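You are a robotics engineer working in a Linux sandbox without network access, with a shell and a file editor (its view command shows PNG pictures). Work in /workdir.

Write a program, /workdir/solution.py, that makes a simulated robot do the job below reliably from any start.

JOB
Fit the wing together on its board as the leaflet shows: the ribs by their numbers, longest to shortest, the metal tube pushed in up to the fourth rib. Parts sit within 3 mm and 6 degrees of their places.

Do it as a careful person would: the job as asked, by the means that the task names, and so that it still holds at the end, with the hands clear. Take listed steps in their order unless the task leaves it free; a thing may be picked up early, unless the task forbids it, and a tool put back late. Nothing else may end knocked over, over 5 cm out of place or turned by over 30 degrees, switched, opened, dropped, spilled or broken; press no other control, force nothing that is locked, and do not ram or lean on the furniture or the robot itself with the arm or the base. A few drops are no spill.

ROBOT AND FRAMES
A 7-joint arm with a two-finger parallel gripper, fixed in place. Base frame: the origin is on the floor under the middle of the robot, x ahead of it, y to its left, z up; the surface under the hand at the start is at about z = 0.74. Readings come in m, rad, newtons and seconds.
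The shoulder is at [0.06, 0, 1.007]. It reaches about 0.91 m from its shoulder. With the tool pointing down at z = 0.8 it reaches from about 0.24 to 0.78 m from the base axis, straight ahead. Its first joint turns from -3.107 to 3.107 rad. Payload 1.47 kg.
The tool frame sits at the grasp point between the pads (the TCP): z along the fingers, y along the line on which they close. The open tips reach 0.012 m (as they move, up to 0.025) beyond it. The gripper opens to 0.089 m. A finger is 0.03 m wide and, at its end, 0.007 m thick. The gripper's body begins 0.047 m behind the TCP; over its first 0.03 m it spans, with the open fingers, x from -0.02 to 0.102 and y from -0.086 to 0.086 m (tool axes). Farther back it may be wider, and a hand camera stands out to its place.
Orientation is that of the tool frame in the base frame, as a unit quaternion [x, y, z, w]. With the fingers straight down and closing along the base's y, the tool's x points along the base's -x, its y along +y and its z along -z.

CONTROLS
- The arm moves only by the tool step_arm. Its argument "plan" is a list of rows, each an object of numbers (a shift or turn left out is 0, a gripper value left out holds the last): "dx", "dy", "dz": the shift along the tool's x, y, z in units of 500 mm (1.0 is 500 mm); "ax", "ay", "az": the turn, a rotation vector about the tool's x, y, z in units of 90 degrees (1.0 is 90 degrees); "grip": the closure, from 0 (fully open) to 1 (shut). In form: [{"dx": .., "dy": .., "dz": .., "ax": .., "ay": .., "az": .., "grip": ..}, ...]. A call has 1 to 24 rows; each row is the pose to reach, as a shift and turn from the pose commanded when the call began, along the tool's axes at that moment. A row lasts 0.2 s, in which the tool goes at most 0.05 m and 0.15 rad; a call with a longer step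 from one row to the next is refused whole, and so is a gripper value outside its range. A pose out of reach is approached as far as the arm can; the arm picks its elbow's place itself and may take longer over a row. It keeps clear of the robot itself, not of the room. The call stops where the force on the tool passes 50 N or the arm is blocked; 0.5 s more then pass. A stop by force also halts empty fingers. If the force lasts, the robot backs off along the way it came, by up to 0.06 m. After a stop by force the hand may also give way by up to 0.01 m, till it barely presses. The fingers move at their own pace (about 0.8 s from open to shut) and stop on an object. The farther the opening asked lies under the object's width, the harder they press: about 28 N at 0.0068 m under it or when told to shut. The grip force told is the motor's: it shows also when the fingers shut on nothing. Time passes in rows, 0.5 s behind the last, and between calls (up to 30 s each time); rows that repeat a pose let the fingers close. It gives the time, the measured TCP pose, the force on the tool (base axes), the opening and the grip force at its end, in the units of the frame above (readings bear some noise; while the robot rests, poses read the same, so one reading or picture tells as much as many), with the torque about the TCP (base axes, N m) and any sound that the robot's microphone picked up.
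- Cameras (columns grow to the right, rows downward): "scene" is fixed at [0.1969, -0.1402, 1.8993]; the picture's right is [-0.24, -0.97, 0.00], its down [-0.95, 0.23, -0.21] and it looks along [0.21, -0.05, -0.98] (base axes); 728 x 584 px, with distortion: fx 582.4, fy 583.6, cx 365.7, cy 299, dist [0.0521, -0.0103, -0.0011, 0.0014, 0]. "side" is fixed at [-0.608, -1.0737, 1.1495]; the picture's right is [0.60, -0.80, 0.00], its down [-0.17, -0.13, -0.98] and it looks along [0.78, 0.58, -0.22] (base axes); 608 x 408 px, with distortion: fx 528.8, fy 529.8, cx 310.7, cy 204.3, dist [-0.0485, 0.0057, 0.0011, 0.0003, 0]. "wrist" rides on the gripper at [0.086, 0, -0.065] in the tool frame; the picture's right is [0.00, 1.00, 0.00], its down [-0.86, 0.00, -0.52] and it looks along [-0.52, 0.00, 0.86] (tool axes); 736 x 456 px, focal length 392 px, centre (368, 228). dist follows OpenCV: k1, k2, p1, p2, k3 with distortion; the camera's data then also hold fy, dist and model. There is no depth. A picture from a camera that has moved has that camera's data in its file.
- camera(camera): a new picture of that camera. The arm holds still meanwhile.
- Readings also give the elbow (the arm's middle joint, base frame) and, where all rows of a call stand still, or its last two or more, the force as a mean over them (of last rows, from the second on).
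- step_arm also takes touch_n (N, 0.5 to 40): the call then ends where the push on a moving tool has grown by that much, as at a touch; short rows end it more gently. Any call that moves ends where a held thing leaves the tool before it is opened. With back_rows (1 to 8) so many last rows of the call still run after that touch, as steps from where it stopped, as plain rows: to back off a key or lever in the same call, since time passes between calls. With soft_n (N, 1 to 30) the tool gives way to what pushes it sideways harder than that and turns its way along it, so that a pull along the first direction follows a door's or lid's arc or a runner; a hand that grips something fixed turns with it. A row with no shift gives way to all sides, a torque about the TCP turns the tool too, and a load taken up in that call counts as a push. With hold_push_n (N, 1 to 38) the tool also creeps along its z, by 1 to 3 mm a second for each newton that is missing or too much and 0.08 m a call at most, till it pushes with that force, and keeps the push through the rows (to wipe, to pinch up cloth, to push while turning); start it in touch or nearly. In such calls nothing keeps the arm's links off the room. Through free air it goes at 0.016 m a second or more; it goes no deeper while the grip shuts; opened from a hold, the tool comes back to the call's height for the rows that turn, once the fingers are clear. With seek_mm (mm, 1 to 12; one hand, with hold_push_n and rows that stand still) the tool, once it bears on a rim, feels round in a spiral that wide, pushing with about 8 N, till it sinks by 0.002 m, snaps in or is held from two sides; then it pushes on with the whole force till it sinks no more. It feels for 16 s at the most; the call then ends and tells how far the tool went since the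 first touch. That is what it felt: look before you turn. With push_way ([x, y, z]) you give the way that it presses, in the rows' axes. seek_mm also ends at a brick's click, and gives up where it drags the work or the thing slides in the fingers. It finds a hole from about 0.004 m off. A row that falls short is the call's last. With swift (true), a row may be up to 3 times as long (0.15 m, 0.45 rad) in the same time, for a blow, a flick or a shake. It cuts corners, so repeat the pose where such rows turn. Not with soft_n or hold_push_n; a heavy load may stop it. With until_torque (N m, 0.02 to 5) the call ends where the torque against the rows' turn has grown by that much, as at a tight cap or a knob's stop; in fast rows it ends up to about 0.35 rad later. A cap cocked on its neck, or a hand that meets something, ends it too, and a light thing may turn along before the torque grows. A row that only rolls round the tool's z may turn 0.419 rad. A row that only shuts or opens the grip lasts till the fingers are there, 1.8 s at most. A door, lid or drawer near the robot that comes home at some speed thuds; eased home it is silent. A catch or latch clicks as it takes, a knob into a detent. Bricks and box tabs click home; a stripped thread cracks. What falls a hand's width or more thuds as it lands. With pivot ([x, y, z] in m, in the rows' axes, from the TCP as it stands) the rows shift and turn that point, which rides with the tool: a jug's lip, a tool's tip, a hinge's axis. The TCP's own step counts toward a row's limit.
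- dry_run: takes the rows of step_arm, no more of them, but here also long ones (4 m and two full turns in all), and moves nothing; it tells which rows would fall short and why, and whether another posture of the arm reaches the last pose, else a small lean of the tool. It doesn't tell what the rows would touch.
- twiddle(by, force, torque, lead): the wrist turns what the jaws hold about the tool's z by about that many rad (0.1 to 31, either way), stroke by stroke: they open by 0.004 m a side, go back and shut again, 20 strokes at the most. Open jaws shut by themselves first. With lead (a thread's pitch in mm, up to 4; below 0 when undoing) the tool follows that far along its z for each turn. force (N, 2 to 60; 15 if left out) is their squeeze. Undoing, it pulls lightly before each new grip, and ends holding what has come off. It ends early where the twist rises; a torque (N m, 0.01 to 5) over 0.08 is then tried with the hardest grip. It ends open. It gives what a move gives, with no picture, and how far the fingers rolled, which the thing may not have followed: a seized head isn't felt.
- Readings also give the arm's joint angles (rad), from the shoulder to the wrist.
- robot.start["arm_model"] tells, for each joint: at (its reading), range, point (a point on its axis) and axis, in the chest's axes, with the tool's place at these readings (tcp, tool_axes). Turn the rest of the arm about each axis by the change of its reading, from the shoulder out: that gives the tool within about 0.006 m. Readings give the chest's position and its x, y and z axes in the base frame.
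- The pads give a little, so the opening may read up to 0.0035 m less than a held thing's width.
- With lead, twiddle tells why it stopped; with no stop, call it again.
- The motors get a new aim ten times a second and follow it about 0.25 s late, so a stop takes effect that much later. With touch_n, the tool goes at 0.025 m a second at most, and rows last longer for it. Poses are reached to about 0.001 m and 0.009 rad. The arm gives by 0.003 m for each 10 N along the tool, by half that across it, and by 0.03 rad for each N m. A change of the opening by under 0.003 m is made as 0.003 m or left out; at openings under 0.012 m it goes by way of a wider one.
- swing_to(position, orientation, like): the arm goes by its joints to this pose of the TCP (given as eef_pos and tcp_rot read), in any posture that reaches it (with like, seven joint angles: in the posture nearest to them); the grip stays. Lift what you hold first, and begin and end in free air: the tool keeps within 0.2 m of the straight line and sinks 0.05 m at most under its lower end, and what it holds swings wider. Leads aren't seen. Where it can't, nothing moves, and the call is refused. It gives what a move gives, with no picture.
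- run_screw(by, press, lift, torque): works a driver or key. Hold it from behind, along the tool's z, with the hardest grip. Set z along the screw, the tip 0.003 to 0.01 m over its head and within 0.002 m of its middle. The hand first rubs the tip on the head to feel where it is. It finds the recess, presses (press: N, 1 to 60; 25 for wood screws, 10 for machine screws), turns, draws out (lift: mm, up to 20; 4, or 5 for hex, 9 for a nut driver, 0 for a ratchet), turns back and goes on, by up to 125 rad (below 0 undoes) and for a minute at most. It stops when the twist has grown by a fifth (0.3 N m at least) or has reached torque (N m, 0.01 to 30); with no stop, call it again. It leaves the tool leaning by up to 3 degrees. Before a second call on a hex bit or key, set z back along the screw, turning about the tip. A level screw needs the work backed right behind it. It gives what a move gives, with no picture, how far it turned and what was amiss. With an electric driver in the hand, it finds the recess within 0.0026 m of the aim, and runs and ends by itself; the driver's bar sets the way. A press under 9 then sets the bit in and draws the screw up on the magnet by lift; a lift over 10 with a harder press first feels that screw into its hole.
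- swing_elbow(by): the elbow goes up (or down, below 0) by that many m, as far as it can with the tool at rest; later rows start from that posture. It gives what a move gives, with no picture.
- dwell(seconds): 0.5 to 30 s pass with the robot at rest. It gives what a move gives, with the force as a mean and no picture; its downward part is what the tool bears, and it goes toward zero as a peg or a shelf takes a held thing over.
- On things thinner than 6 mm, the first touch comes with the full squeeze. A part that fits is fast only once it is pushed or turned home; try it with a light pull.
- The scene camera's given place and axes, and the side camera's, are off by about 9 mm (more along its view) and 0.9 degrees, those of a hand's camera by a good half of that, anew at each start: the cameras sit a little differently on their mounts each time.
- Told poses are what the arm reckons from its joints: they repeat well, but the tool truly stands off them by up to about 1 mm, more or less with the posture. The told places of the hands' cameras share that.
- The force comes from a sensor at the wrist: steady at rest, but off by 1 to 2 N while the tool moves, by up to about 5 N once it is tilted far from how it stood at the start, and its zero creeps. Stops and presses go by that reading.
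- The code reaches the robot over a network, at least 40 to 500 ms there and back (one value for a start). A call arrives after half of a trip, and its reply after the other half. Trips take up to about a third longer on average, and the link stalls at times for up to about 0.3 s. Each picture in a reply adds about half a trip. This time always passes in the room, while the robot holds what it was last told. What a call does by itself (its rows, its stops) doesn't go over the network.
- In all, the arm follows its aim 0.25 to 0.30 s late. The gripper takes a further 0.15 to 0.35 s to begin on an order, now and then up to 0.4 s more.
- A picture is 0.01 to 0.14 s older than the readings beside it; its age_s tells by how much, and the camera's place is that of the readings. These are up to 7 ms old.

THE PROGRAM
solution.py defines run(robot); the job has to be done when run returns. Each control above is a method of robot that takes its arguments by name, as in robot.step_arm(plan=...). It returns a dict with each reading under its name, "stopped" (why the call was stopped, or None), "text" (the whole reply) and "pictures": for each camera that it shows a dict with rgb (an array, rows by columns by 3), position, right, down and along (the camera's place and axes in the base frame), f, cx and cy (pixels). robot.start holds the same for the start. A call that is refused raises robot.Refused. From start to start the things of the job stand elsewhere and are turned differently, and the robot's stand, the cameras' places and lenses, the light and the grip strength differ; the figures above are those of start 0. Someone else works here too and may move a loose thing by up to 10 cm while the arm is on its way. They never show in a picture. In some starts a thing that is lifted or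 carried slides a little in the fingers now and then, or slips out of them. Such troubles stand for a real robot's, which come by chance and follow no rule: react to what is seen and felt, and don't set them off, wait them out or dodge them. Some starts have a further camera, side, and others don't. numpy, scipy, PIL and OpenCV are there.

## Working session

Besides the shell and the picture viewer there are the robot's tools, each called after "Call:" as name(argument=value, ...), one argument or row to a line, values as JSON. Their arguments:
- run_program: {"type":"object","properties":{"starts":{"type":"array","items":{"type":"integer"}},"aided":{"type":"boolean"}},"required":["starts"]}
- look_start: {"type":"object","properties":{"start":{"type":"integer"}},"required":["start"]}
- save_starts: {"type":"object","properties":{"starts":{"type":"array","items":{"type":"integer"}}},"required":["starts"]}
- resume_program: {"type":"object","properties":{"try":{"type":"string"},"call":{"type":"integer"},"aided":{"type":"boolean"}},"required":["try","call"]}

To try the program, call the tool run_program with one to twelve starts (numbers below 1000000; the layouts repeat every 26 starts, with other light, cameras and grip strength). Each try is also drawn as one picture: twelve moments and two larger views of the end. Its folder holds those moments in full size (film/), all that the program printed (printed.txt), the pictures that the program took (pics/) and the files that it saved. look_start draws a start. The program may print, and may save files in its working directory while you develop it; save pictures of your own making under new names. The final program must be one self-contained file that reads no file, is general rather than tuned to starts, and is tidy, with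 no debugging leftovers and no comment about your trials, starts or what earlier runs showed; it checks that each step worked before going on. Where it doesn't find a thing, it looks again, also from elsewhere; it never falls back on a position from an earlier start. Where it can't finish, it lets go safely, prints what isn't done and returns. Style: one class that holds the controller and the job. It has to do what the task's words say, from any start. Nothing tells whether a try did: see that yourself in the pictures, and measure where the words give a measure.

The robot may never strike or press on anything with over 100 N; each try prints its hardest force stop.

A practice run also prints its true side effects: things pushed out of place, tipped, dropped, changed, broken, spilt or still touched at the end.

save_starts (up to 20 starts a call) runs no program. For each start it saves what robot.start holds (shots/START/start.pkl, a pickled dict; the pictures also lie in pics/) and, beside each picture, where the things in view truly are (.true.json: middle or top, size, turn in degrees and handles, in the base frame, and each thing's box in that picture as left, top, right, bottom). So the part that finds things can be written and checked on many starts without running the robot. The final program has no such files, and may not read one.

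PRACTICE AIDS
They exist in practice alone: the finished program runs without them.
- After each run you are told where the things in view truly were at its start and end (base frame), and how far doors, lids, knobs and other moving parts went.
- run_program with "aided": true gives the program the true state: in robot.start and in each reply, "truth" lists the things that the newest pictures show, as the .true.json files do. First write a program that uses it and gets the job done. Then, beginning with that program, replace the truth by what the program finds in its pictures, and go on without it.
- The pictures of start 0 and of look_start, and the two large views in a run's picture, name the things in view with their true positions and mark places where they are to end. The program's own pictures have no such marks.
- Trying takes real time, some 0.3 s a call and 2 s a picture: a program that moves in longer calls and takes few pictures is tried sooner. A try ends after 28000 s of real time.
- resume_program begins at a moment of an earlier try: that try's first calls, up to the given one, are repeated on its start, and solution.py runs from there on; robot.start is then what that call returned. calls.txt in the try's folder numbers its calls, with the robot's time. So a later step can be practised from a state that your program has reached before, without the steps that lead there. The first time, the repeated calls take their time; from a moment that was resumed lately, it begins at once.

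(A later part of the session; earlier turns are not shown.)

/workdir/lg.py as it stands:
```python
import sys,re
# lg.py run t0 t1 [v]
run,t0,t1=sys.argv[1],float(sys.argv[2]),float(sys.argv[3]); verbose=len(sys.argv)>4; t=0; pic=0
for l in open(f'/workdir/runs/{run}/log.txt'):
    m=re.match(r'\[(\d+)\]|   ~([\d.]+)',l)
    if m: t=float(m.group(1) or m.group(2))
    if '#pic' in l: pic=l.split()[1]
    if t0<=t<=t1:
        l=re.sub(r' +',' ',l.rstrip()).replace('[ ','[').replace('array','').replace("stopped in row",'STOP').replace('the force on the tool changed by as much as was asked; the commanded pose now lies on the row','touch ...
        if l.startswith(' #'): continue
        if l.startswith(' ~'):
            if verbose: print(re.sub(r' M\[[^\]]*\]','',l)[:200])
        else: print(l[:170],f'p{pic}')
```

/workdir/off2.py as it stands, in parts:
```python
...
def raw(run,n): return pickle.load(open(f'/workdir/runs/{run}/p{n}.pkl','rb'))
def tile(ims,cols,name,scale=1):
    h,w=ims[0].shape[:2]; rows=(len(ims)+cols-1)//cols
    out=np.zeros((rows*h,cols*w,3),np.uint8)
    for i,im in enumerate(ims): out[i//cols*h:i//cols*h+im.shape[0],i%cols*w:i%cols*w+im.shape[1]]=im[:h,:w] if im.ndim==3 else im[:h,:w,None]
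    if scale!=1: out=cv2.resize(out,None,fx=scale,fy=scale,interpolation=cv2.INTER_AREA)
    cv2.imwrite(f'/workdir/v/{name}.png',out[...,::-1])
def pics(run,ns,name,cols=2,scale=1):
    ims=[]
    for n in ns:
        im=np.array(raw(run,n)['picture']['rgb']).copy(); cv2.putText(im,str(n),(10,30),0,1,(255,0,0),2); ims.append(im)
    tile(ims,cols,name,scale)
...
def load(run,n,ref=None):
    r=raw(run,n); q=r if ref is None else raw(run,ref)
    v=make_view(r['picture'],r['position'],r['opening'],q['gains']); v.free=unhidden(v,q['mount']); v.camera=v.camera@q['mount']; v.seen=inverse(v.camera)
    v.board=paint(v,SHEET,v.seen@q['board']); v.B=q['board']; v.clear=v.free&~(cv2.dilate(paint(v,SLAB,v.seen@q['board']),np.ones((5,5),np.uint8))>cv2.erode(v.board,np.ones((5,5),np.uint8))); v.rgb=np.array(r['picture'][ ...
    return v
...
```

```bash
cd /workdir && for d in runs/018_start*; do echo "== $d"; grep -E "TROUBLE|DROPPED" $d/log.txt | cut -c1-100; done; for d in runs/017_start*; do echo "== $d"; grep -E "TROUBLE|DROPPED" $d/log.txt | cut -c1-100; done
```

```text
== runs/018_start10
[176] TROUBLE leading edge it slipped out of the fingers
[286] TROUBLE leading edge the board is not where it was
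[397] TROUBLE leading edge the fingers did not get round it
[434] TROUBLE leading edge the fingers did not get round it
[546] TROUBLE leading edge the fingers did not get round it
[604] TROUBLE leading edge the fingers did not get round it
[717] TROUBLE leading edge it slipped out of the fingers
== runs/018_start12
[322] DROPPED rib 2 0.46
[322] TROUBLE rib 2 dropped on purpose
[375] TROUBLE rib 2 the fingers did not get round it
[430] TROUBLE rib 2 the fingers did not get round it
[495] TROUBLE rib 2 it still lies on its side
[578] TROUBLE rib 2 it does not sit in its place
[789] TROUBLE rib 2 it does not sit in its place
[882] TROUBLE rib 2 the fingers did not get round it
== runs/018_start16
[153] TROUBLE rear spar it does not sit in its place
[221] TROUBLE rear spar it does not sit in its place
[265] TROUBLE rear spar the board is not where it was
[371] TROUBLE rear spar it does not sit in its place
[509] TROUBLE leading edge it is nowhere to be seen
[652] TROUBLE trailing edge it is nowhere to be seen
[741] TROUBLE trailing edge it is nowhere to be seen
== runs/018_start18
[299] DROPPED rib 2 0.08
[299] TROUBLE rib 2 dropped on purpose
[366] TROUBLE rib 2 it does not sit in its place
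[448] TROUBLE rib 2 it does not sit in its place
[526] TROUBLE rib 2 it does not sit in its place
[604] TROUBLE rib 2 it does not sit in its place
[649] TROUBLE rib 2 the fingers did not get round it
[729] TROUBLE rib 2 it does not sit in its place
== runs/018_start2
[333] DROPPED rib 1 0.5
[333] TROUBLE rib 1 dropped on purpose
[370] TROUBLE rib 1 the fingers did not get round it
[419] TROUBLE rib 1 the fingers did not get round it
[502] TROUBLE rib 1 it does not sit in its place
[591] TROUBLE rib 1 it does not sit in its place
[684] TROUBLE rib 1 it does not sit in its place
[768] TROUBLE rib 1 it does not sit in its place
== runs/018_start22
[223] TROUBLE trailing edge it slipped out of the fingers
[272] TROUBLE trailing edge it had fallen over and is laid down again
[312] TROUBLE trailing edge the fingers did not get round it
[345] TROUBLE trailing edge the fingers did not get round it
[380] TROUBLE trailing edge the fingers did not get round it
[416] TROUBLE trailing edge the fingers did not get round it
[451] TROUBLE trailing edge the fingers did not get round it
== runs/018_start23
[311] DROPPED rib 1 0.16
[311] TROUBLE rib 1 dropped on purpose
[391] TROUBLE rib 1 it does not sit in its place
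[448] TROUBLE rib 1 the fingers did not get round it
[509] TROUBLE rib 1 it slipped out of the fingers
[607] TROUBLE rib 1 it does not sit in its place
[703] TROUBLE rib 1 it does not sit in its place
[788] TROUBLE rib 1 it does not sit in its place
== runs/018_start24
[234] TROUBLE trailing edge it slipped out of the fingers
[303] TROUBLE trailing edge it had fallen over and is laid down again
[338] TROUBLE trailing edge the fingers did not get round it
[374] TROUBLE trailing edge the fingers did not get round it
[410] TROUBLE trailing edge the fingers did not get round it
[446] TROUBLE trailing edge the fingers did not get round it
[483] TROUBLE trailing edge the fingers did not get round it
== runs/018_start3
[266] DROPPED rib 1 0.88
[266] TROUBLE rib 1 dropped on purpose
[310] TROUBLE rib 1 the fingers did not get round it
[474] DROPPED rib 5 0.16
[474] TROUBLE rib 5 dropped on purpose
[570] TROUBLE rib 5 it is no longer where it was seen
[596] TROUBLE rib 5 it is no longer where it was seen
[706] TROUBLE rib 5 the fingers did not get round it
[832] TROUBLE rib 5 it is no longer where it was seen
== runs/018_start7
[73] TROUBLE main spar the fingers did not get round it
[114] TROUBLE main spar it slipped out of the fingers
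[254] TROUBLE leading edge it slipped out of the fingers
[419] TROUBLE rib 2 it slipped out of the fingers
[448] TROUBLE rib 2 the fingers did not get round it
[477] TROUBLE rib 2 the fingers did not get round it
[508] TROUBLE rib 2 the fingers did not get round it
== runs/018_start8
[298] DROPPED rib 2 0.69
[298] TROUBLE rib 2 dropped on purpose
[344] TROUBLE rib 2 the fingers did not get round it
[391] TROUBLE rib 2 the fingers did not get round it
[437] TROUBLE rib 2 the fingers did not get round it
[484] TROUBLE rib 2 the fingers did not get round it
[532] TROUBLE rib 2 the fingers did not get round it
[579] TROUBLE rib 2 the fingers did not get round it
== runs/018_start9
[407] DROPPED rib 4 0.53
[407] TROUBLE rib 4 dropped on purpose
[539] DROPPED rib 6 0.1
[539] TROUBLE rib 6 dropped on purpose
[611] TROUBLE rib 6 the fingers did not get round it
[644] TROUBLE rib 6 it is no longer where it was seen
[675] TROUBLE rib 6 it is no longer where it was seen
[706] TROUBLE rib 6 it is no longer where it was seen
[737] TROUBLE rib 6 it is no longer where it was seen
== runs/017_start14
== runs/017_start15
== runs/017_start16
[101] TROUBLE main spar it is nowhere to be seen
[214] TROUBLE main spar it does not sit in its place
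[316] TROUBLE main spar it does not sit in its place
[378] TROUBLE main spar it slipped out of the fingers
[534] TROUBLE main spar the fingers did not get round it
== runs/017_start17
== runs/017_start18
[684] TROUBLE tube it did not go home
[751] TROUBLE tube it is nowhere to be seen
[817] TROUBLE tube it is nowhere to be seen
[886] TROUBLE tube it is nowhere to be seen
[962] TROUBLE tube it is nowhere to be seen
== runs/017_start19
== runs/017_start20
== runs/017_start21
== runs/017_start22
[73] TROUBLE main spar it slipped out of the fingers
[325] TROUBLE trailing edge it slipped out of the fingers
[369] TROUBLE trailing edge the fingers did not get round it
[414] TROUBLE trailing edge the fingers did not get round it
[460] TROUBLE trailing edge the fingers did not get round it
== runs/017_start23
[396] TROUBLE rib 4 it slipped out of the fingers
[782] TROUBLE tube it did not go home
[856] TROUBLE tube it is nowhere to be seen
[926] TROUBLE tube it is nowhere to be seen
[999] TROUBLE tube it is nowhere to be seen
== runs/017_start24
[638] TROUBLE tip block the fingers did not get round it
[784] TROUBLE tube it does not go through the holes
[912] TROUBLE tube it did not go home
[986] TROUBLE tube it is nowhere to be seen
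[1057] TROUBLE tube it is nowhere to be seen
== runs/017_start51
[588] TROUBLE carbon spar it is no longer where it was seen
```

```bash
cd /workdir && python lg.py 018_start16 60 160 v | cut -c1-220 | head -70
```

```text
 ~61.6 at [641.2 68.4 886.8] h-44 e[-0.1 -0.5 -0.8 3.4 1.6 1.4] F[0.3, -0.1, -0.4] o88.9 g0.1
 ~62.5 at [641.2 68.4 886.8] h-44 e[-0.4 -0.1 -0.4 0.8 0.4 -0.3] F[-0.1, -0.1, -0.2] o88.9 g0.0 swing
 ~63.4 at [641.2 68.4 886.8] h-44 e[-0.4 -0.2 -0.4 3.4 1.5 -0.4] F[-0.2, -0.1, -0.4] o88.9 g0.0
[64] measured main spar 0 [605. 94.5 752.8] ypr[45.8 -0. 0.1] 0.8 True p10
[64] grip 0.0 [0. 0. 28.6] ypr[0. 0. 180.] [605. 94.5 781.3] ypr[45.8 0. 180. ] p10
 ~68.2 at [602.7 92.1 865. ] h46 e[-0.1 0.1 0.1 3.4 -2.9 -4.5] F[-0.5, -0.6, -0.4] o14.4 g0.0
 ~69.3 at [602.7 92.1 865. ] h46 e[-0.4 0. -0.1 3.4 -2.9 -3.7] F[-0.3, -0.1, -0.6] o14.4 g0.0 swing
 ~70.1 at [602.7 92.1 838.8] h46 e[0.1 0.4 -0.4 3.4 -2.9 -1.8] F[0.1, -0.1, -0.1] o14.4 g0.1
[71] hover [-0. -0.2 0. 0. 0. 0.3] 159 0.49 p11
 ~72.4 at [605.1 94.4 809.3] h46 e[0.2 0. -0.5 3.4 -2.9 -3.3] F[0.1, -0.2, -0.1] o14.4 g0.0
 ~74.7 at [605.1 94.4 781.3] h46 e[-0.4 -0.1 0.5 3.4 -2.9 -3.3] F[-0.1, -0.1, -0.4] o14.4 g0.0 {5}
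 ~76.2 at [605.1 94.4 781.3] h46 e[-0.3 -0.1 0.2 3.4 -2.9 -3.3] F[-0.1, -0.1, -0.3] o3.9 g23.6
 ~77.6 at [605.1 94.4 811.3] h46 e[-0.2 -0.1 0.3 6. -4. -3.3] F[0.0, -0.3, -1.2] o3.9 g23.7
 ~81.1 at [431.2 297.4 812.8] h-45 e[-0.7 0.3 0.1 2.9 -0.5 -0.5] F[-0.2, -0.4, -0.8] o3.9 g24.0
[82] board [-0.03 0.2 0.02 -0.26 0.58 0.51] 450 p12
[82] in hand [-0. 0.12 0. -0. -0. 0.15] 65 p12
 ~83.4 at [431.3 297.5 805.8] h-45 e[-0.1 0.1 -0.6 3.2 0.1 -0.1] F[0.0, -0.1, -0.5] o3.9 g23.2
 ~87.1 at [431.3 297.5 785.8] h-45 e[-0.1 0. -3.1 3.2 0.1 -0.1] F[-0.6, 0.3, 1.0] o3.9 g23.8 {5} STOP 14: touch's line, as far along as the tool got
[87] lowered [-0.1 0. -0.1 3.2 0.1 -0.1] p12
 ~88.5 at [431.3 297.5 788.9] h-45 e[-0.1 0. 0. 3.2 0.1 -0.1] F[0.0, 0.1, -0.6] o12.1 g0.0
 ~89.9 at [431.3 297.5 833.9] h-45 e[-0.1 0. -0.4 3.2 0.1 -0.1] F[-0.1, -0.2, -0.4] o12.1 g0.1
 ~93.4 at [465.4 331.3 898.3] h45 e[0.2 -0.1 -0.1 -3.4 -1.1 2.2] F[-0.1, 0.3, -0.7] o88.9 g0.1
 ~94.3 at [465.4 331.3 898.3] h45 e[0.2 0.4 -0.1 -3.4 -1.1 2.2] F[-0.1, -0.2, -0.9] o88.9 g0.0 swing
 ~95.2 at [465.4 331.3 898.3] h45 e[0.2 0.3 -0.1 -3.4 -1.1 2.2] F[0.1, -0.2, -0.8] o88.9 g0.1
[96] board [0.05 -0.16 0.08 0.12 -0.02 -0.09] 1199 p13
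[96] inspected main spar [-0. 0.2 -0. 0. 3. -1.3] 312 0.6 p13
[96] ===== rear spar p13
 ~99.3 at [681.6 -19.5 1070.4] h-2 e[0.4 0.2 -0.4 1.5 -4.4 -4. ] F[-0.4, -0.4, 0.2] o88.9 g0.1
 ~100.6 at [681.6 -19.5 1070.4] h-2 e[0. -0. 0.2 1.5 -4.4 -4. ] F[-0.1, -0.4, 0.2] o88.9 g0.1 swing
 ~101.5 at [681.6 -19.5 1070.4] h-2 e[0.1 0.1 0.2 1.5 -4.4 -4. ] F[-0.1, -0.2, 0.2] o88.9 g0.0
[103] guesses [(1.83, ([602., 49.]))] p14
 ~106.0 at [638.4 17.8 885.8] h-40 e[0.3 -0.5 -0.6 -2.9 -1.2 -3.2] F[0.2, 0.0, 0.1] o88.9 g0.1
 ~107.0 at [638.4 17.8 885.8] h-40 e[-0. 0.6 -0.3 -2.2 0.7 -3.2] F[-0.2, 0.3, -0.2] o88.9 g0.1 swing
 ~107.9 at [638.4 17.8 885.8] h-40 e[-0.3 0.4 -0.2 -3. -1.2 -5.1] F[-0.3, 0.5, -0.5] o88.9 g0.0
[109] measured rear spar 0 [604.5 51.3 753.7] ypr[50.4 -0.1 -0.7] 0.82 True p15
[109] grip 0.0 [0. 0. 28.1] ypr[0. 0. 180.] [604.4 51.3 781.7] ypr[50.4 0. 180. ] p15
 ~112.9 at [602.3 48.8 865. ] h50 e[-0.2 -0.1 -0.3 1.8 0.9 -0.3] F[0.4, -0.4, -0.1] o14.0 g0.0
 ~114.1 at [602.3 48.8 865. ] h50 e[0.1 -0.3 -0.5 1.8 0.9 1.5] F[0.0, 0.0, -0.2] o14.0 g0.1 swing
 ~114.9 at [602.3 48.8 837.7] h50 e[-0.2 0.1 0.7 3.6 1.7 4.2] F[-0.5, 0.3, -0.4] o14.0 g0.1
[116] hover [0. 0.1 0. 0. -0. 0.8] 192 0.82 p16
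 ~117.2 at [604.3 51.4 809.7] h50 e[0.2 -0.2 -0.6 1.8 0.9 2.3] F[-0.1, 0.0, -0.6] o14.0 g0.1
 ~119.3 at [604.3 51.4 781.7] h50 e[-0. 0. 0.2 1.8 0.9 2.3] F[-0.2, -0.1, -0.1] o14.0 g0.0 {5}
 ~120.8 at [604.3 51.4 781.7] h50 e[-0.1 -0.1 0.4 1.8 0.9 2.3] F[-0.4, -0.2, -0.1] o3.9 g24.0
 ~122.3 at [604.3 51.4 811.7] h50 e[0.4 -0.1 0.2 3.6 1.7 5. ] F[-0.1, -0.1, -1.3] o3.9 g23.9
 ~125.8 at [383.6 249.4 812.1] h-42 e[-0.3 0.1 -0.2 -0.4 3.6 -3.9] F[-0.3, 0.1, -0.8] o3.9 g23.4
[127] board [-0.8 -0.03 -0.18 0.07 0.19 -1.26] 194 p17
[127] in hand [0. 0.11 0. -0. -0. 0. ] 57 p17
 ~128.3 at [382.9 249.9 805. ] h-42 e[-0.1 0. 0.1 -1.2 1.9 1.2] F[-0.2, -0.1, -0.8] o3.9 g23.3
 ~129.8 at [382.9 249.9 785. ] h-42 e[-0.2 -0.5 -16.9 -2. 0.1 1.2] F[-0.1, -0.1, 0.3] o3.9 g23.4 {5} STOP 4: touch's line, as far along as the tool got
[130] lowered [-0.2 -0.5 -13.9 -2. 0.1 1.2] p17
 ~130.9 at [383.8 249.1 805. ] h-42 e[0.1 0.1 -0. -1.2 1.9 3.8] F[0.1, 0.4, -0.3] o3.9 g24.4
 ~132.4 at [383.8 249.1 785. ] h-42 e[0.3 0.2 -16.7 -2. 0.1 3.8] F[0.0, 0.4, 0.3] o3.9 g24.0 {5} STOP 4: touch's line, as far along as the tool got
[132] lowered [0.3 0.2 -13.7 -2. 0.1 3.8] p17
 ~133.5 at [382. 250.7 805. ] h-42 e[0.1 0.3 -0. -0.5 3.8 1.2] F[0.1, 0.0, -0.5] o3.9 g23.5
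 ~135.2 at [382. 250.7 785. ] h-42 e[0.6 -0.1 -16.6 -2. 0.1 1.2] F[0.4, 0.2, -0.5] o3.9 g23.6 {5} STOP 5: touch's line, as far along as the tool got
[135] lowered [0.6 -0.1 -13.6 -2. 0.1 1.2] p17
 ~136.2 at [384.9 248.2 805. ] h-42 e[0.1 0.5 -0.4 -1.2 1.9 3.8] F[-0.2, 0.0, -1.1] o3.9 g23.6
 ~137.9 at [384.9 248.2 785. ] h-42 e[-0.1 -0.1 -16.6 -2. 0.1 3.8] F[0.0, 0.3, -0.4] o3.9 g23.0 {5} STOP 5: touch's line, as far along as the tool got
[138] lowered [-0.1 -0.1 -13.6 -2. 0.1 3.8] p17
 ~139.0 at [381. 251.6 805. ] h-42 e[0.3 -0.5 0.5 -1.2 1.9 1.2] F[0.1, -0.6, -0.4] o3.9 g23.7
 ~140.6 at [381. 251.6 785. ] h-42 e[0.4 -0.7 -18.4 1.8 -1.4 -0.7] F[0.1, -0.1, 0.0] o3.9 g23.5 {5} STOP 5: touch's line, as far along as the tool got
[141] lowered [0.4 -0.7 -15.4 1.8 -1.4 -0.7] p17
 ~141.7 at [382.9 249.9 805. ] h-42 e[0.1 -0.6 -0.2 1.8 -1.4 1.2] F[0.2, 0.4, -0.6] o3.9 g23.4
 ~143.7 at [382.9 249.9 785. ] h-42 e[0.1 -0.3 -15.5 -0.8 -2.5 1.2] F[0.3, -0.3, 0.5] o3.9 g23.2 {5} STOP 7: touch's line, as far along as the tool got
[144] lowered [0.1 -0.3 -12.5 -0.8 -2.5 1.2] p17
 ~144.9 at [382.9 249.9 800.5] h-42 e[0.1 -0.3 0. -0.8 -2.5 1.2] F[0.4, -0.1, -0.1] o12.1 g0.1
 ~146.4 at [382.9 249.9 845.5] h-42 e[-0.3 0.6 -0. 1.8 -1.4 1.2] F[0.1, 0.2, 0.1] o12.1 g0.0
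 ~149.7 at [415.7 285.1 897.3] h48 e[-0.2 -0. -0.1 -0.1 -3. -2.8] F[0.3, 0.1, -0.4] o88.9 g0.1
 ~150.6 at [415.7 285.1 897.3] h48 e[-0.2 0.1 -0.2 0.1 -3. 1.7] F[0.4, -0.1, -0.2] o88.9 g0.0 swing
 ~151.5 at [415.7 285.1 897.3] h48 e[-0.3 0.1 -0.2 0.1 -3. 1.7] F[0.3, -0.1, -0.3] o88.9 g0.1
```

```bash
cd /workdir && ls runs/018_start16 | grep -v pkl; cat runs/018_start16/printed.txt | tail -30; ls runs/018_start16/film
```

```text
calls.txt
film
film.png
log.txt
pics
printed.txt
solution.py
drops {'rib 6': 0.9, 'rib 7': 0.47}
rear spar: it does not sit in its place
rear spar: it does not sit in its place
rear spar: the board is not where it was
rear spar: it does not sit in its place
leading edge: it is nowhere to be seen
trailing edge: it is nowhere to be seen
trailing edge: it is nowhere to be seen
Stopped: dev limit.
Not done: trailing edge, rib 1, rib 2, rib 3, rib 4, rib 5, rib 6, rib 7, rib 8, carbon spar, tip block, tube
00_0s.png
01_33s.png
02_62s.png
03_99s.png
04_141s.png
05_180s.png
06_252s.png
07_314s.png
08_443s.png
09_616s.png
10_685s.png
11_743s.png
```

```bash
cd /workdir && python -c "
from off2 import *
pics('018_start16',[14,15,17,18],'a')"
```

```text
(no output)
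```

View /workdir/v/a.png

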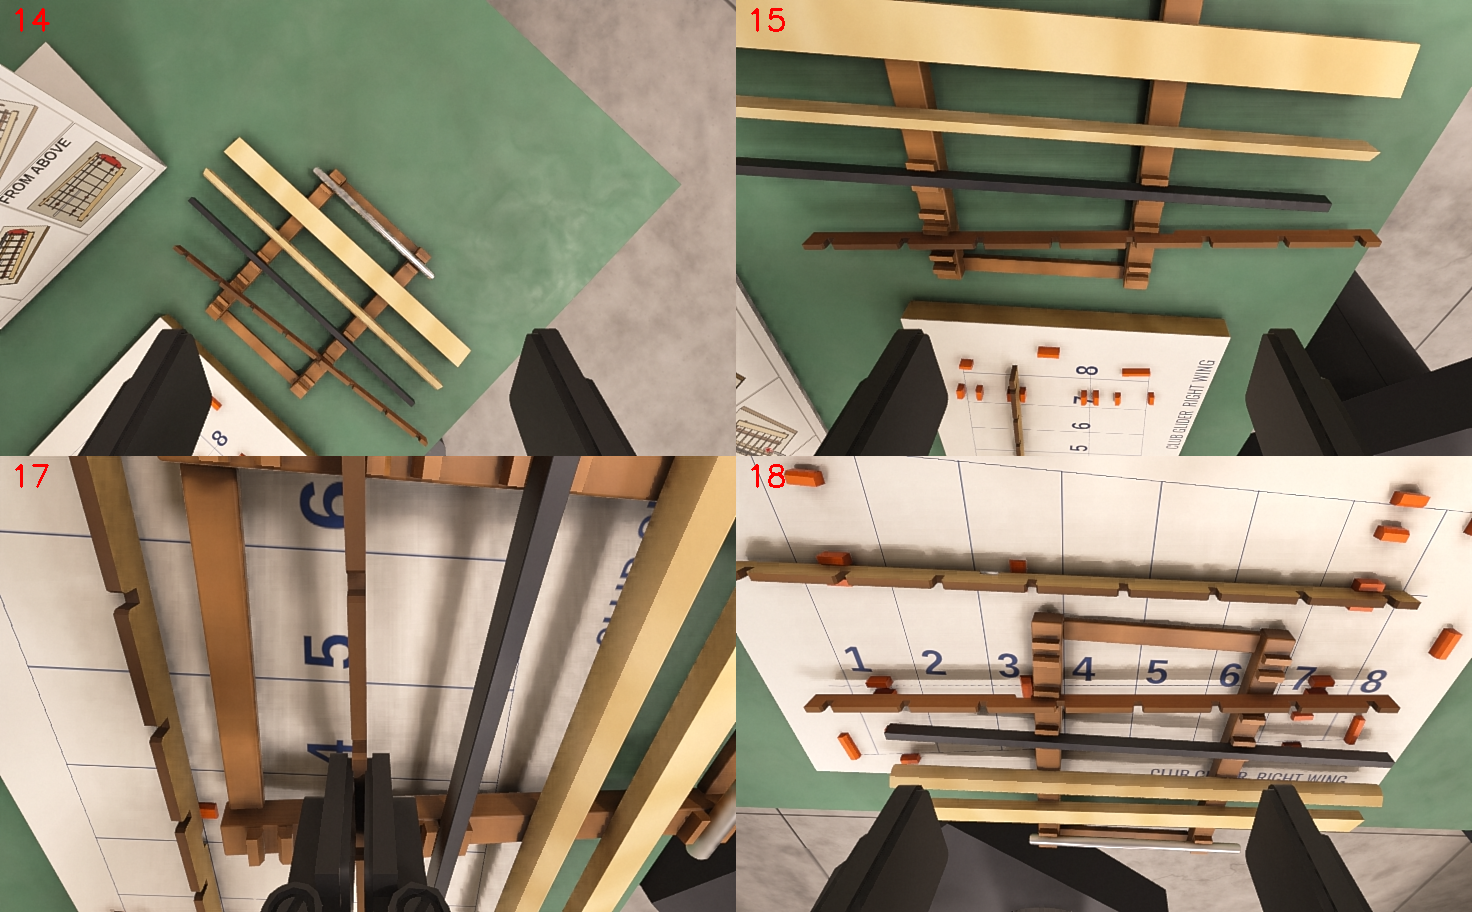

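```bash
cd /workdir && python -c "
from off2 import *
ims=[]
for n,(x0,y0,x1,y1) in ((10,(120,150,488,378)),(15,(120,150,488,378)),(16,(184,0,552,228)),(17,(184,228,552,456))):
    im=np.array(raw('018_start16',n)['picture']['rgb'])[y0:y1,x0:x1]; ims.append(cv2.resize(im,None,fx=2,fy=2,interpolation=cv2.INTER_CUBIC))
tile(ims,2,'a')"
```

```text
(no output)
```

View /workdir/v/a.png

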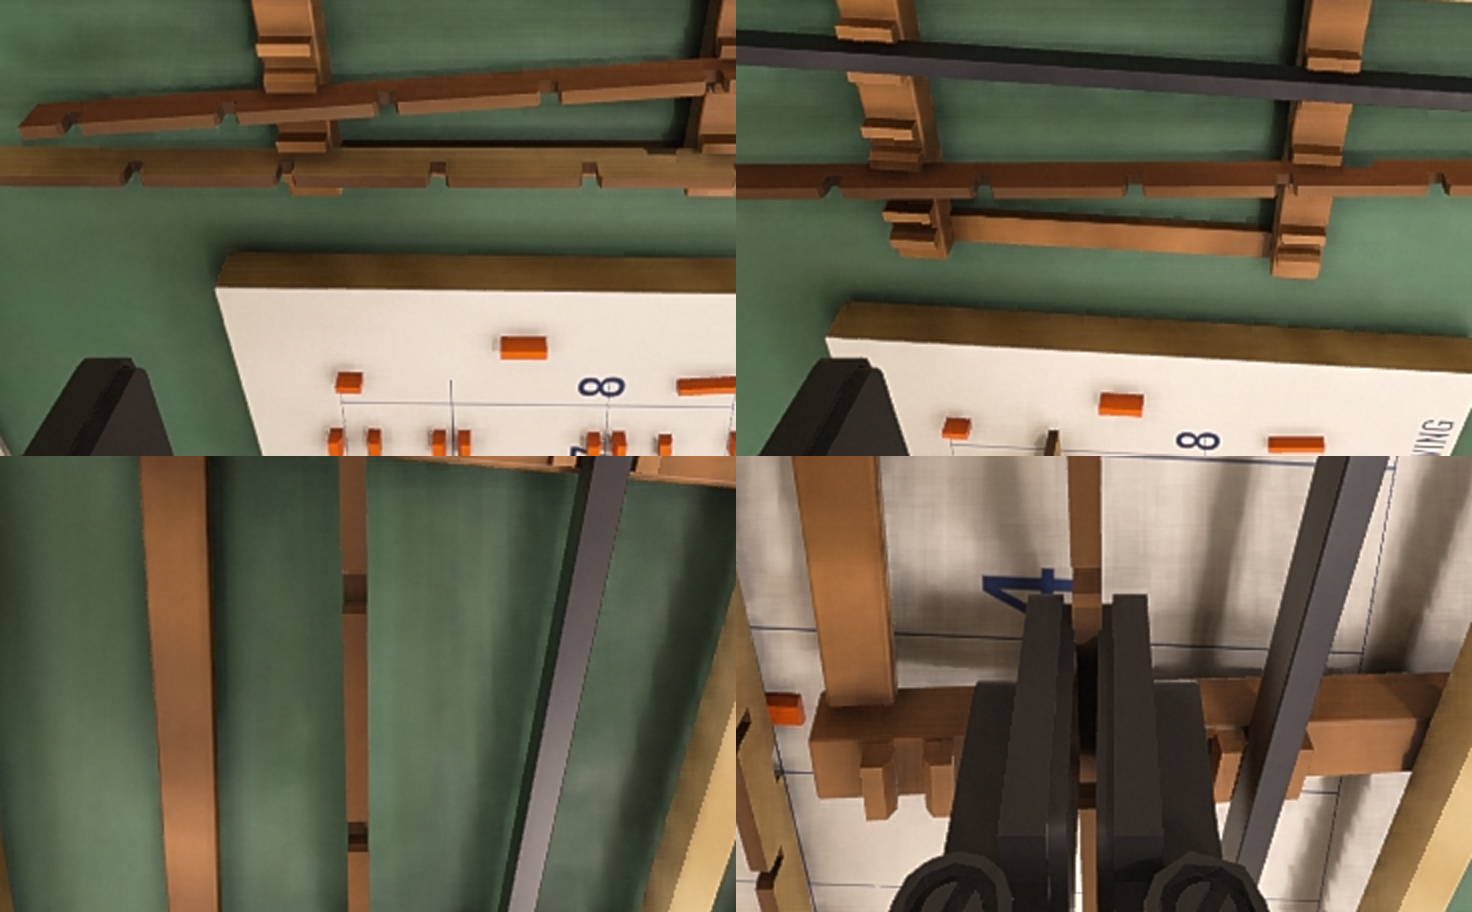

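```bash
cd /workdir && ls shots/16 shots/16/pics; python - <<'E'
import json,glob
for s in (16,42):
    fs=glob.glob(f'shots/{s}/pics/*scene.true.json')
    if not fs: continue
    t=json.load(open(fs[0]))
    t=t if isinstance(t,list) else t.get('things',t)
    for x in t:
        if 'rib' not in x['name']: print(s,x['name'],x.get('centre'),x.get('yaw'),x.get('size'))
E
```

```text
shots/16:
pics
start.pkl

shots/16/pics:
000_scene.json
000_scene.png
000_scene.true.json
000_side.json
000_side.png
000_side.true.json
000_wrist.json
000_wrist.png
000_wrist.true.json
16 main spar [0.606, 0.095, 0.759] 46.0 [0.334, 0.004, 0.014]
16 rear spar [0.605, 0.052, 0.759] 50.0 [0.334, 0.004, 0.012]
16 leading edge [0.673, 0.028, 0.759] 46.0 [0.334, 0.009, 0.014]
16 trailing edge [0.702, 0.0, 0.756] 46.0 [0.334, 0.022, 0.008]
16 carbon spar [0.65, 0.05, 0.756] 46.0 [0.32, 0.006, 0.009]
16 joiner tube [0.731, -0.028, 0.756] 46.0 [0.17, 0.008, 0.008]
16 wing tip block [0.163, 0.453, 0.748] 56.0 [0.03, 0.111, 0.016]
16 strip rest [0.667, 0.034, 0.748] -44.0 [0.208, 0.14, 0.017]
42 main spar [0.606, 0.095, 0.759] 46.0 [0.334, 0.004, 0.014]
42 rear spar [0.605, 0.052, 0.759] 50.0 [0.334, 0.004, 0.012]
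42 leading edge [0.673, 0.028, 0.759] 46.0 [0.334, 0.009, 0.014]
42 trailing edge [0.702, 0.0, 0.756] 46.0 [0.334, 0.022, 0.008]
42 carbon spar [0.65, 0.05, 0.756] 46.0 [0.32, 0.006, 0.009]
42 joiner tube [0.731, -0.028, 0.756] 46.0 [0.17, 0.008, 0.008]
42 wing tip block [0.163, 0.453, 0.748] 56.0 [0.03, 0.111, 0.016]
42 building board [0.407, 0.265, 0.753] -45.0 [0.42, 0.235, 0.027]
```

```bash
cd /workdir && ls runs | tr '\n' ' '; for r in runs/012_start* runs/017_start* runs/018_start*; do echo "$r $(grep -E 'measured (main|rear|lead|trail|carbon|tube)' $r/log.txt | grep True | sed -E 's/.*measured (....).*ypr\[ *(-?[0-9.]+).*/\1:\2/' | head -8 | tr '\n' ' ')"; done
```

```text
002_start1 004_start0 006_start11 006_start25 007_start0 008_start0 009_start11 010_start0 010_start1 010_start13 010_start16 010_start20 010_start21 010_start22 010_start24 010_start32 010_start4 010_start5 010_start8 011_start0 011_start11 012_start1 012_start10 012_start12 012_start13 012_start2 012_start3 012_start4 012_start5 012_start6 012_start7 012_start8 012_start9 013_start10 014_start5 015_start5 016_start5 017_start14 017_start15 017_start16 017_start17 017_start18 017_start19 017_start20 017_start21 017_start22 017_start23 017_start24 017_start51 018_start10 018_start12 018_start16 018_start18 018_start2 018_start22 018_start23 018_start24 018_start3 018_start7 018_start8 018_start9 runs/012_start1 main:0.9 rear:-5.1 lead:-5.2 trai:-5.1 carb:174.8 tube:174.3 
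runs/012_start10 main:-0.2 rear:-0.2 lead:166.9 
runs/012_start12 main:-0.7 rear:-0.7 lead:-22.5 trai:-0.6 
runs/012_start13 main:33.7 rear:33.7 lead:33.6 trai:33.6 carb:33.7 tube:33.8 
runs/012_start2 main:45.8 rear:45.8 lead:-135.6 lead:-135.6 trai:45.8 trai:45.7 trai:45.8 trai:45.8 
runs/012_start3 main:50.2 rear:-147.8 lead:50.2 trai:50.2 carb:50.3 carb:50.3 carb:50.3 carb:50. 
runs/012_start4 main:48.5 rear:48.4 lead:48.4 trai:48.4 carb:48.5 tube:46.5 
runs/012_start5 main:48.1 main:45.2 main:44.7 
runs/012_start6 main:-2. main:-1.8 rear:-1.9 lead:-1.9 trai:-1.9 carb:178.2 tube:180. 
runs/012_start7 main:43.1 main:43.1 rear:47.1 lead:47.1 
runs/012_start8 main:-132. rear:49.7 lead:44.9 trai:44.9 
runs/012_start9 main:45.8 rear:45.8 lead:45.9 trai:45.9 carb:45.8 
runs/017_start14 main:1.2 rear:1.2 lead:1.2 trai:1.2 carb:1.1 tube:-0.4 
runs/017_start15 main:-22.9 rear:-22.9 lead:-22.9 trai:-22.8 carb:157.2 tube:156.7 
runs/017_start16 
runs/017_start17 main:1. rear:1. lead:1. trai:0.9 carb:0.9 tube:1.4 
runs/017_start18 main:5.1 rear:5.1 lead:5.2 trai:5.2 carb:5.2 tube:5.1 
runs/017_start19 main:2.6 rear:151.7 lead:2.7 trai:2.7 carb:2.8 tube:3.3 
runs/017_start20 main:137. rear:40. lead:41.7 trai:41.8 carb:41.8 tube:41.8 
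runs/017_start21 main:39.9 rear:39.9 lead:-114.7 trai:40. carb:39.9 tube:39.5 
runs/017_start22 main:47.3 rear:45.7 lead:45.6 trai:45.6 
runs/017_start23 main:40.8 rear:40.8 lead:40.7 trai:40.7 carb:40.7 tube:40.4 
runs/017_start24 main:15.8 rear:9.3 lead:9.3 trai:9.3 carb:9.3 tube:7.9 
runs/017_start51 main:64.2 rear:64.1 lead:64.2 trai:64.2 carb:64.1 tube:64.2 
runs/018_start10 main:-0.2 rear:-0.1 lead:166.9 
runs/018_start12 main:-0.6 rear:-0.7 lead:-22.3 trai:-0.6 
runs/018_start16 main:45.8 rear:50.4 lead:-156. lead:60.3 trai:56.7 
runs/018_start18 main:5.2 rear:5.1 lead:5.2 trai:5.2 
runs/018_start2 main:45.8 rear:45.8 lead:-135.6 lead:45.9 lead:-135.6 trai:45.9 
runs/018_start22 main:47.3 rear:45.7 lead:45.9 trai:45.9 
runs/018_start23 main:40.8 rear:40.8 lead:40.8 trai:40.8 
runs/018_start24 main:15.7 rear:9.3 lead:9.2 trai:9.3 
runs/018_start3 main:50.2 rear:-147.8 lead:50.2 trai:50.2 
runs/018_start7 main:43.1 rear:47.2 lead:47.2 trai:47.3 
runs/018_start8 main:-132. rear:49.7 lead:44.6 trai:44.5 
runs/018_start9 main:45.8 rear:45.8 lead:45.9 trai:45.9 
```

```bash
cd /workdir && for r in runs/011_* runs/012_start* runs/013* runs/017_start* runs/018_start*; do grep -B2 -E 'TROUBLE.*slipped' $r/log.txt | grep -v '^--' | sed -E "s/ +/ /g; s/e\[[^]]*\]//; s/M\[[^]]*\]//; s/F\[[^]]*\]//" | cut -c1-190 | sed "s|^|${r:5} |"; done
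```

```text
012_start5  ~78.0 at [685.7 153.2 810.4] h48    o4.1 g24.9 
012_start5  ~80.0 at [502.4 367.7 813.2] h-45    o0.0 g22.9 heard: thud | stopped in row 6: the held thing left the tool; the commanded pose is now the measured one
012_start5 [80] TROUBLE main spar it slipped out of the fingers
012_start6  ~74.4 at [ 499. -249.9 780.3] h-2    o4.0 g25.7 
012_start6  ~75.8 at [ 499. -249.9 810.3] h-2    o0.0 g15.7 
012_start6 [76] TROUBLE main spar it slipped out of the fingers
017_start16  ~375.9 at [281.7 171. 903.6] h-52    o0.0 g20.5 
017_start16  ~378.2 at [433.4 301.3 807.6] h-44    o0.0 g20.4 
017_start16 [378] TROUBLE main spar it slipped out of the fingers
017_start22  ~71.3 at [625.2 146.2 767.3] h47    o4.1 g25.6 
017_start22  ~72.8 at [625.2 146.2 797.3] h47    o0.0 g10.6 
017_start22 [73] TROUBLE main spar it slipped out of the fingers
017_start22  ~322.7 at [734. -2.7 804. ] h46    o22.0 g27.6 
017_start22  ~325.0 at [334.3 233. 807.4] h-39    o0.0 g22.9 stopped in row 9: the held thing left the tool; the commanded pose is now the measured one
017_start22 [325] TROUBLE trailing edge it slipped out of the fingers
017_start23  ~394.1 at [203.3 543.6 775.9] h37    o4.0 g26.0 
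017_start23  ~395.7 at [203.3 543.6 805.9] h37    o0.0 g13.8 
017_start23 [396] TROUBLE rib 4 it slipped out of the fingers
018_start10  ~170.9 at [ 386. -636.1 796.8] h-13    o9.2 g27.7 
018_start10  ~176.3 at [ 503.7 -252.2 811.5] h88    o0.0 g21.9 stopped in row 23: the held thing left the tool; the commanded pose is now the measured one
018_start10 [176] TROUBLE leading edge it slipped out of the fingers
018_start10  ~715.2 at [412.7 -87.2 808.3] h-78    o8.8 g28.2 
018_start10  ~716.9 at [481. -81.1 807.1] h-86    o8.8 g27.6 
018_start10 [717] TROUBLE leading edge it slipped out of the fingers
018_start22  ~220.5 at [733.8 -2.4 802.4] h46    o22.0 g28.2 
018_start22  ~223.1 at [334.2 233.1 806.7] h-39    o0.0 g22.8 stopped in row 10: the held thing left the tool; the commanded pose is now the measured one
018_start22 [223] TROUBLE trailing edge it slipped out of the fingers
018_start23  ~507.0 at [298.7 452.3 798.9] h45    o4.0 g26.1 
018_start23  ~508.9 at [298.7 452.3 828.9] h45    o0.0 g22.8 stopped in row 4: the held thing left the tool; the commanded pose is now the measured one
018_start23 [509] TROUBLE rib 1 it slipped out of the fingers
018_start24  ~231.3 at [ 442.4 -436.4 806.1] h9    o22.1 g27.9 
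018_start24  ~233.8 at [354.6 5.4 808.3] h-84    o0.0 g22.0 stopped in row 10: the held thing left the tool; the commanded pose is now the measured one
018_start24 [234] TROUBLE trailing edge it slipped out of the fingers
018_start7  ~112.8 at [565.2 171.4 799. ] h43    o4.0 g26.2 
018_start7  ~114.3 at [287.8 440.5 812.3] h-45    o0.0 g23.0 stopped in row 5: the held thing left the tool; the commanded pose is now the measured one
018_start7 [114] TROUBLE main spar it slipped out of the fingers
018_start7  ~253.7 at [390.9 397.7 782.1] h-47    o1.2 g24.0 {'touch_n': 5} stopped in row 8: the force on the tool changed by as much as was asked; the commanded pose now lies on the row's line, as fa
018_start7 [254] lowered [ -0.1 0.4 -11.8 3. -1.3 -2.1]
018_start7 [254] TROUBLE leading edge it slipped out of the fingers
018_start7  ~417.3 at [171.1 612.7 775.6] h51    o4.0 g25.8 
018_start7  ~418.8 at [171.1 612.7 805.6] h51    o0.0 g10.0 
018_start7 [419] TROUBLE rib 2 it slipped out of the fingersgrep: runs/013_start10/log.txt: No such file or directory
```

```bash
cd /workdir && python lg.py 018_start22 215 346 v | grep -v swing | cut -c1-170 | head -70; python lg.py 018_start24 230 340
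```

```text
 ~215.5 at [733.8 -2.4 800.4] h46 e[-0.3 -0. -0.1 1.8 0.8 0.1] F[0.2, 0.1, 0.0] o31.6 g0.1
 ~217.5 at [733.8 -2.4 772.4] h46 e[-0.3 0.4 -0.4 0. 0. 0.1] F[0.0, 0.0, 0.2] o31.6 g0.0 {5}
 ~219.0 at [733.8 -2.4 772.4] h46 e[-0.3 0.4 -0.3 1.8 0.8 0.1] F[0.1, 0.0, 0.2] o22.0 g27.5
 ~220.5 at [733.8 -2.4 802.4] h46 e[-0.3 0.3 -0.4 1.8 0.8 0.1] F[0.2, -0.2, 0.1] o22.0 g28.2
 ~223.1 at [334.2 233.1 806.7] h-39 e[263.7 -40.2 -0.8 -0.2 3.8 -859. ] F[-0.1, 0.1, 0.2] o0.0 g22.8 STOP 10: the held thing left the tool; the commanded pose is now the 
[223] TROUBLE trailing edge it slipped out of the fingers p26
 ~224.4 at [563.7 97. 807.7] h10 e[0.3 0.4 -0.3 0. 0. 0. ] F[0.0, 0.0, 0.1] o12.0 g0.0
 ~225.9 at [563.7 97. 852.7] h10 e[-0.1 0.6 -0.5 -0. -0. 0. ] F[0.1, 0.3, -0.2] o12.0 g0.1
[226] ===== trailing edge p26
 ~227.7 at [524.4 89.4 1069.9] h11 e[-0.7 0.1 0.2 1.5 -1.7 -0.6] F[0.1, 0.4, 0.7] o88.8 g0.0
 ~230.3 at [524.4 89.4 1069.9] h11 e[0.6 0.4 0. -0.8 2. -1.3] F[0.0, 0.2, 0.5] o88.8 g0.1
[231] guesses [(1.97, ([629., 75.]))] p27
 ~236.8 at [645.1 30.4 883.8] h-70 e[0.6 -0.4 0. -3.3 -2.6 3.3] F[0.3, 0.0, -0.2] o88.8 g0.0
 ~239.4 at [645.1 30.4 883.8] h-70 e[0.6 -0.1 -0.3 -6.2 -3.1 0.7] F[0.0, 0.2, 0.2] o88.8 g0.1
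 ~244.2 at [589. 70.1 905.9] h8 e[0.2 0.1 -0.6 -2.9 0.8 -2. ] F[-0.1, 0.4, 0.4] o88.8 g0.1
 ~246.0 at [589. 70.1 905.9] h8 e[0.2 0.3 -0.5 -1.6 1. 0.5] F[0.0, 0.2, 0.5] o88.8 g0.1
[247] identified trailing edge 170 [623.5 72.4 757.4] ypr[-159.6 1.4 -0.1] 0.77 p29
[247] grip 0.69 [102.8 -0. 23.9] ypr[180. 0. 180.] [526.7 36.4 778.8] ypr[20.4 -1.4 180. ] p29
 ~251.2 at [522.3 34.7 865. ] h20 e[-0.2 -0.3 0.3 -0.6 1.6 -1.9] F[0.2, 0.2, -0.1] o33.2 g0.1
 ~252.9 at [522.3 34.7 834.6] h20 e[0.1 -0.3 -0.3 -0.6 1.6 -1.9] F[0.2, 0.0, 0.3] o33.2 g0.1
[254] hover [-0. -1.2 -0. 0. 0. 3.3] 126 0.97 p30
 ~255.3 at [526.4 37.1 806.8] h21 e[0.2 -0.8 0.4 -4.2 -1.1 1.3] F[0.0, 0.3, 0.0] o33.2 g0.1
 ~257.3 at [526.4 37.1 778.8] h21 e[0.1 -0.6 -0. -2.6 1.3 3.3] F[0.5, 0.3, -0.1] o33.2 g0.0 {5}
 ~258.8 at [526.4 37.1 778.8] h21 e[-0. -0.6 0.5 -2.6 1.3 1.4] F[0.1, 0.5, -0.1] o22.0 g27.3
 ~260.3 at [526.4 37.1 808.8] h21 e[0.8 -0.5 0.1 -2.6 1.3 1.4] F[0.1, 0.3, 0.0] o22.0 g27.8
 ~264.4 at [333.6 343.6 805.2] h-45 e[-0.1 -0.5 0.6 -0.4 -4.1 2.1] F[0.4, 0.7, 0.5] o22.0 g28.4
 ~265.4 at [333.6 343.6 798.2] h-45 e[-0.3 -0.9 -0.3 -0.7 -4.7 -0.5] F[0.1, 0.9, 0.4] o22.0 g27.7
 ~268.2 at [333.6 343.6 778.2] h-45 e[-0.6 -4.9 -7.8 -0.7 -4.7 -0.5] F[-0.1, 0.6, 1.5] o22.0 g28.3 {5} STOP 11: touch's line, as far along as the tool got
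[268] lowered [-0.6 -3.5 -5.1 -0.7 -4.7 -0.5] p30
 ~269.4 at [333.6 343.6 787.4] h-45 e[-0.7 -0.8 -0.1 -0.7 -4.7 -0.5] F[0.6, 1.6, 2.3] o35.1 g0.1
 ~272.0 at [320. 330.1 822.5] h-45 e[-0.3 -0.7 -0.5 2.8 3.7 2.8] F[0.1, 0.6, 0.8] o35.1 g0.1
[272] TROUBLE trailing edge it had fallen over and is laid down again p30
 ~273.2 at [320. 330.1 822.5] h-45 e[-0.3 -0.5 -0.1 0.5 4.3 1.8] F[0.2, 0.8, 0.6] o43.3 g0.1
 ~274.8 at [320. 330.1 867.5] h-45 e[0.1 -0.4 0. 3.8 1.2 3.4] F[0.2, 0.8, 0.5] o43.3 g0.0
[275] ===== trailing edge p30
 ~278.7 at [295.3 298.6 1069.9] h52 e[0.7 -0.1 0.2 0.9 -0.4 -3. ] F[0.3, 0.9, 0.7] o88.8 g0.1
 ~284.5 at [295.3 298.6 1069.9] h52 e[0.7 -0.3 0.6 -2.8 0.5 0.6] F[0.3, 1.0, 1.0] o88.8 g0.1
[286] guesses [(1.98, ([418., 282.]))] p31
 ~290.1 at [451.6 315.6 883.8] h45 e[-0.2 -0.1 -0.5 -3.4 3.3 -1.9] F[0.3, 0.1, -0.3] o88.8 g0.1
 ~292.9 at [451.6 315.6 883.8] h45 e[0.4 -0.3 0.4 -0.3 -4.1 -2. ] F[0.3, 0.2, -0.3] o88.8 g0.1
 ~296.2 at [386.2 256.9 905.9] h38 e[-0.3 -0.3 0.1 0.9 -0.5 -1.1] F[0.2, 0.8, 0.3] o88.8 g0.0
 ~299.0 at [386.2 256.9 905.9] h38 e[0.1 0.4 -0.3 -3.9 -1.9 2.2] F[0.3, 0.7, 0.7] o88.8 g0.1
[300] identified trailing edge 170 [417. 283.8 758.8] ypr[135.2 -0.1 0.1] 0.56 p33
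[300] grip 3.0 [0. 0. 23.9] ypr[0. 0. 180.] [417. 283.8 782.7] ypr[135.2 0. 180. ] p33
 ~305.0 at [419.3 281.4 865. ] h135 e[-0.3 0.3 0.5 0.8 1.8 -2.5] F[0.2, 0.2, -0.3] o33.6 g0.0
 ~307.5 at [419.3 281.4 838.6] h135 e[0.5 -0.1 0.1 0. 0. -0.7] F[0.2, 0.1, -0.2] o33.6 g0.1
[309] hover [0. 0.5 -0. 0. -0. 1.9] 108 0.58 p34
 ~309.7 at [416.6 283.4 810.7] h135 e[0.2 -0.3 0. -0. -0. 3.8] F[0.4, 0.4, -0.5] o33.6 g0.0
 ~311.6 at [416.6 283.4 782.7] h135 e[0.2 0.2 -13.4 -4.5 -0.3 3.8] F[0.2, 0.0, 0.6] o33.6 g0.0 {5} STOP 6: touch's line, as far along as the tool got
[312] TROUBLE trailing edge the fingers did not get round it p34
 ~312.7 at [416.6 283.4 796.1] h135 e[-0.4 -0.3 0.2 -4.5 -0.3 3.8] F[0.2, 0.3, -0.3] o41.6 g0.0
 ~314.1 at [416.6 283.4 841.1] h135 e[-0.1 -0.6 0.3 -5.5 2.3 1.2] F[0.3, 0.3, 0.0] o41.2 g0.1
[314] ===== trailing edge p34
 ~318.0 at [385.2 258.5 1069.9] h38 e[-0.8 0.2 0.3 4.7 1.3 2.4] F[0.4, 0.9, 0.8] o88.8 g0.0
 ~319.9 at [385.2 258.5 1069.9] h38 e[-0.4 -0. -0.1 4.7 3.4 -0.2] F[0.3, 0.8, 0.6] o88.8 g0.0
[321] guesses [(1.97, ([417., 283.]))] p35
 ~324.7 at [450.4 316.9 883.8] h45 e[0.7 0.5 -0.3 4.7 0.1 2.2] F[0.5, 0.2, -0.1] o88.8 g0.2
 ~327.2 at [450.4 316.9 883.8] h45 e[-0. -0. -0. 2.5 -5.1 2.3] F[0.4, 0.2, -0.4] o88.8 g0.0
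 ~330.4 at [385.2 258.1 905.9] h38 e[-0.4 -0.3 -0.2 2. 0.3 -1.6] F[0.4, 0.8, 0.5] o88.8 g0.0
 ~333.3 at [385.2 258.1 905.9] h38 e[0. -0.3 -0.1 -0.5 -0.6 0.3] F[0.4, 1.0, 0.6] o88.8 g0.2
[334] identified trailing edge 170 [416.9 283.5 758.8] ypr[135.2 -0.1 0.1] 0.55 p37
[334] grip 6.69 [-102.8 0. 23.9] ypr[0. 0. 180.] [489.8 211.1 782.7] ypr[135.2 0. 180. ] p37
 ~339.1 at [492.2 208.8 865. ] h135 e[-0.5 -0. 0. 0.8 1.8 -2.4] F[0.3, 0.5, -0.2] o32.8 g0.1
 ~341.1 at [492.2 208.8 838.6] h135 e[0.3 -0.4 0.1 2.6 1.1 -0.5] F[0.2, 0.4, 0.0] o32.8 g0.0
[342] hover [0. 0.4 -0. 0. -0. 1.6] 68 0.61 p38
 ~343.3 at [489.6 210.9 810.7] h135 e[-0.3 -0. 0.6 2.6 1.1 1. ] F[0.5, 0.4, -0.2] o32.8 g0.1
 ~345.0 at [489.6 210.9 782.7] h135 e[0.3 -0.2 -13.7 0.8 1.8 3.6] F[0.6, 0.1, 0.6] o32.8 g0.0 {5} STOP 6: touch's line, as far along as the tool got
[345] TROUBLE trailing edge the fingers did not get round it p38
[234] TROUBLE trailing edge it slipped out of the fingers p26
[237] ===== trailing edge p26
[243] guesses [(1.97, ([414., -293.]))] p27
[259] identified trailing edge 170 [408.8 -291.5 753. ] ypr[157.3 4. -0.1] 0.76 p29
[259] grip 0.19 [-0. -0. 23.9] ypr[180. 0. 180.] [407.3 -290.8 776.8] ypr[-22.7 -4. 180. ] p29
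[268] hover [-0. 0. -0. 0. 0. 1.7] 160 0.82 p30
[289] tipped 112 7.6 p31
[299] lowered [-0.5 -4.4 -8.6 -1.5 1.9 0.6] p31
[303] TROUBLE trailing edge it had fallen over and is laid down again p31
[306] ===== trailing edge p31
[313] guesses [(2.0, ([432., -0.]))] p32
[322] swing refused it found no way there; nothing moved p33
[325] identified trailing edge 0 [431.9 6.5 763.7] ypr[-89.8 0.1 0.3] 0.82 p34
[325] grip 0.19 [0. 0. 23.8] ypr[0. 0. 180.] [431.9 6.5 787.4] ypr[-89.8 0. 180. ] p34
[333] hover [0. -0.1 -0. 0. 0. 0.2] 188 0.97 p35
[338] TROUBLE trailing edge the fingers did not get round it p35
```

```bash
cd /workdir && python -c "
from off2 import *
ims=[]
for run,n in (('018_start22',28),('018_start22',29),('018_start24',28),('018_start24',29),('018_start24',33),('018_start24',35)):
    ims.append(np.array(raw(run,n)['picture']['rgb']))
tile(ims,2,'a')"; python lg.py 018_start24 333 339 v | cut -c1-170
```

```text
[333] hover [0. -0.1 -0. 0. 0. 0.2] 188 0.97 p35
 ~334.3 at [431.8 6.5 815.4] h-90 e[-0.4 -0.2 0.1 0. -2.8 0.7] F[-0.3, 0.0, -0.9] o31.9 g0.1
 ~336.4 at [431.8 6.5 787.4] h-90 e[-0.4 -0.5 -0.2 0. -2.8 0.7] F[-0.3, 0.0, -0.6] o31.9 g0.0 {5}
 ~338.0 at [431.8 6.5 787.4] h-90 e[-0.4 -0.9 -4.3 2.8 0. 0.7] F[-3.0, -0.3, 8.9] o0.0 g21.4
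[338] TROUBLE trailing edge the fingers did not get round it p35
```

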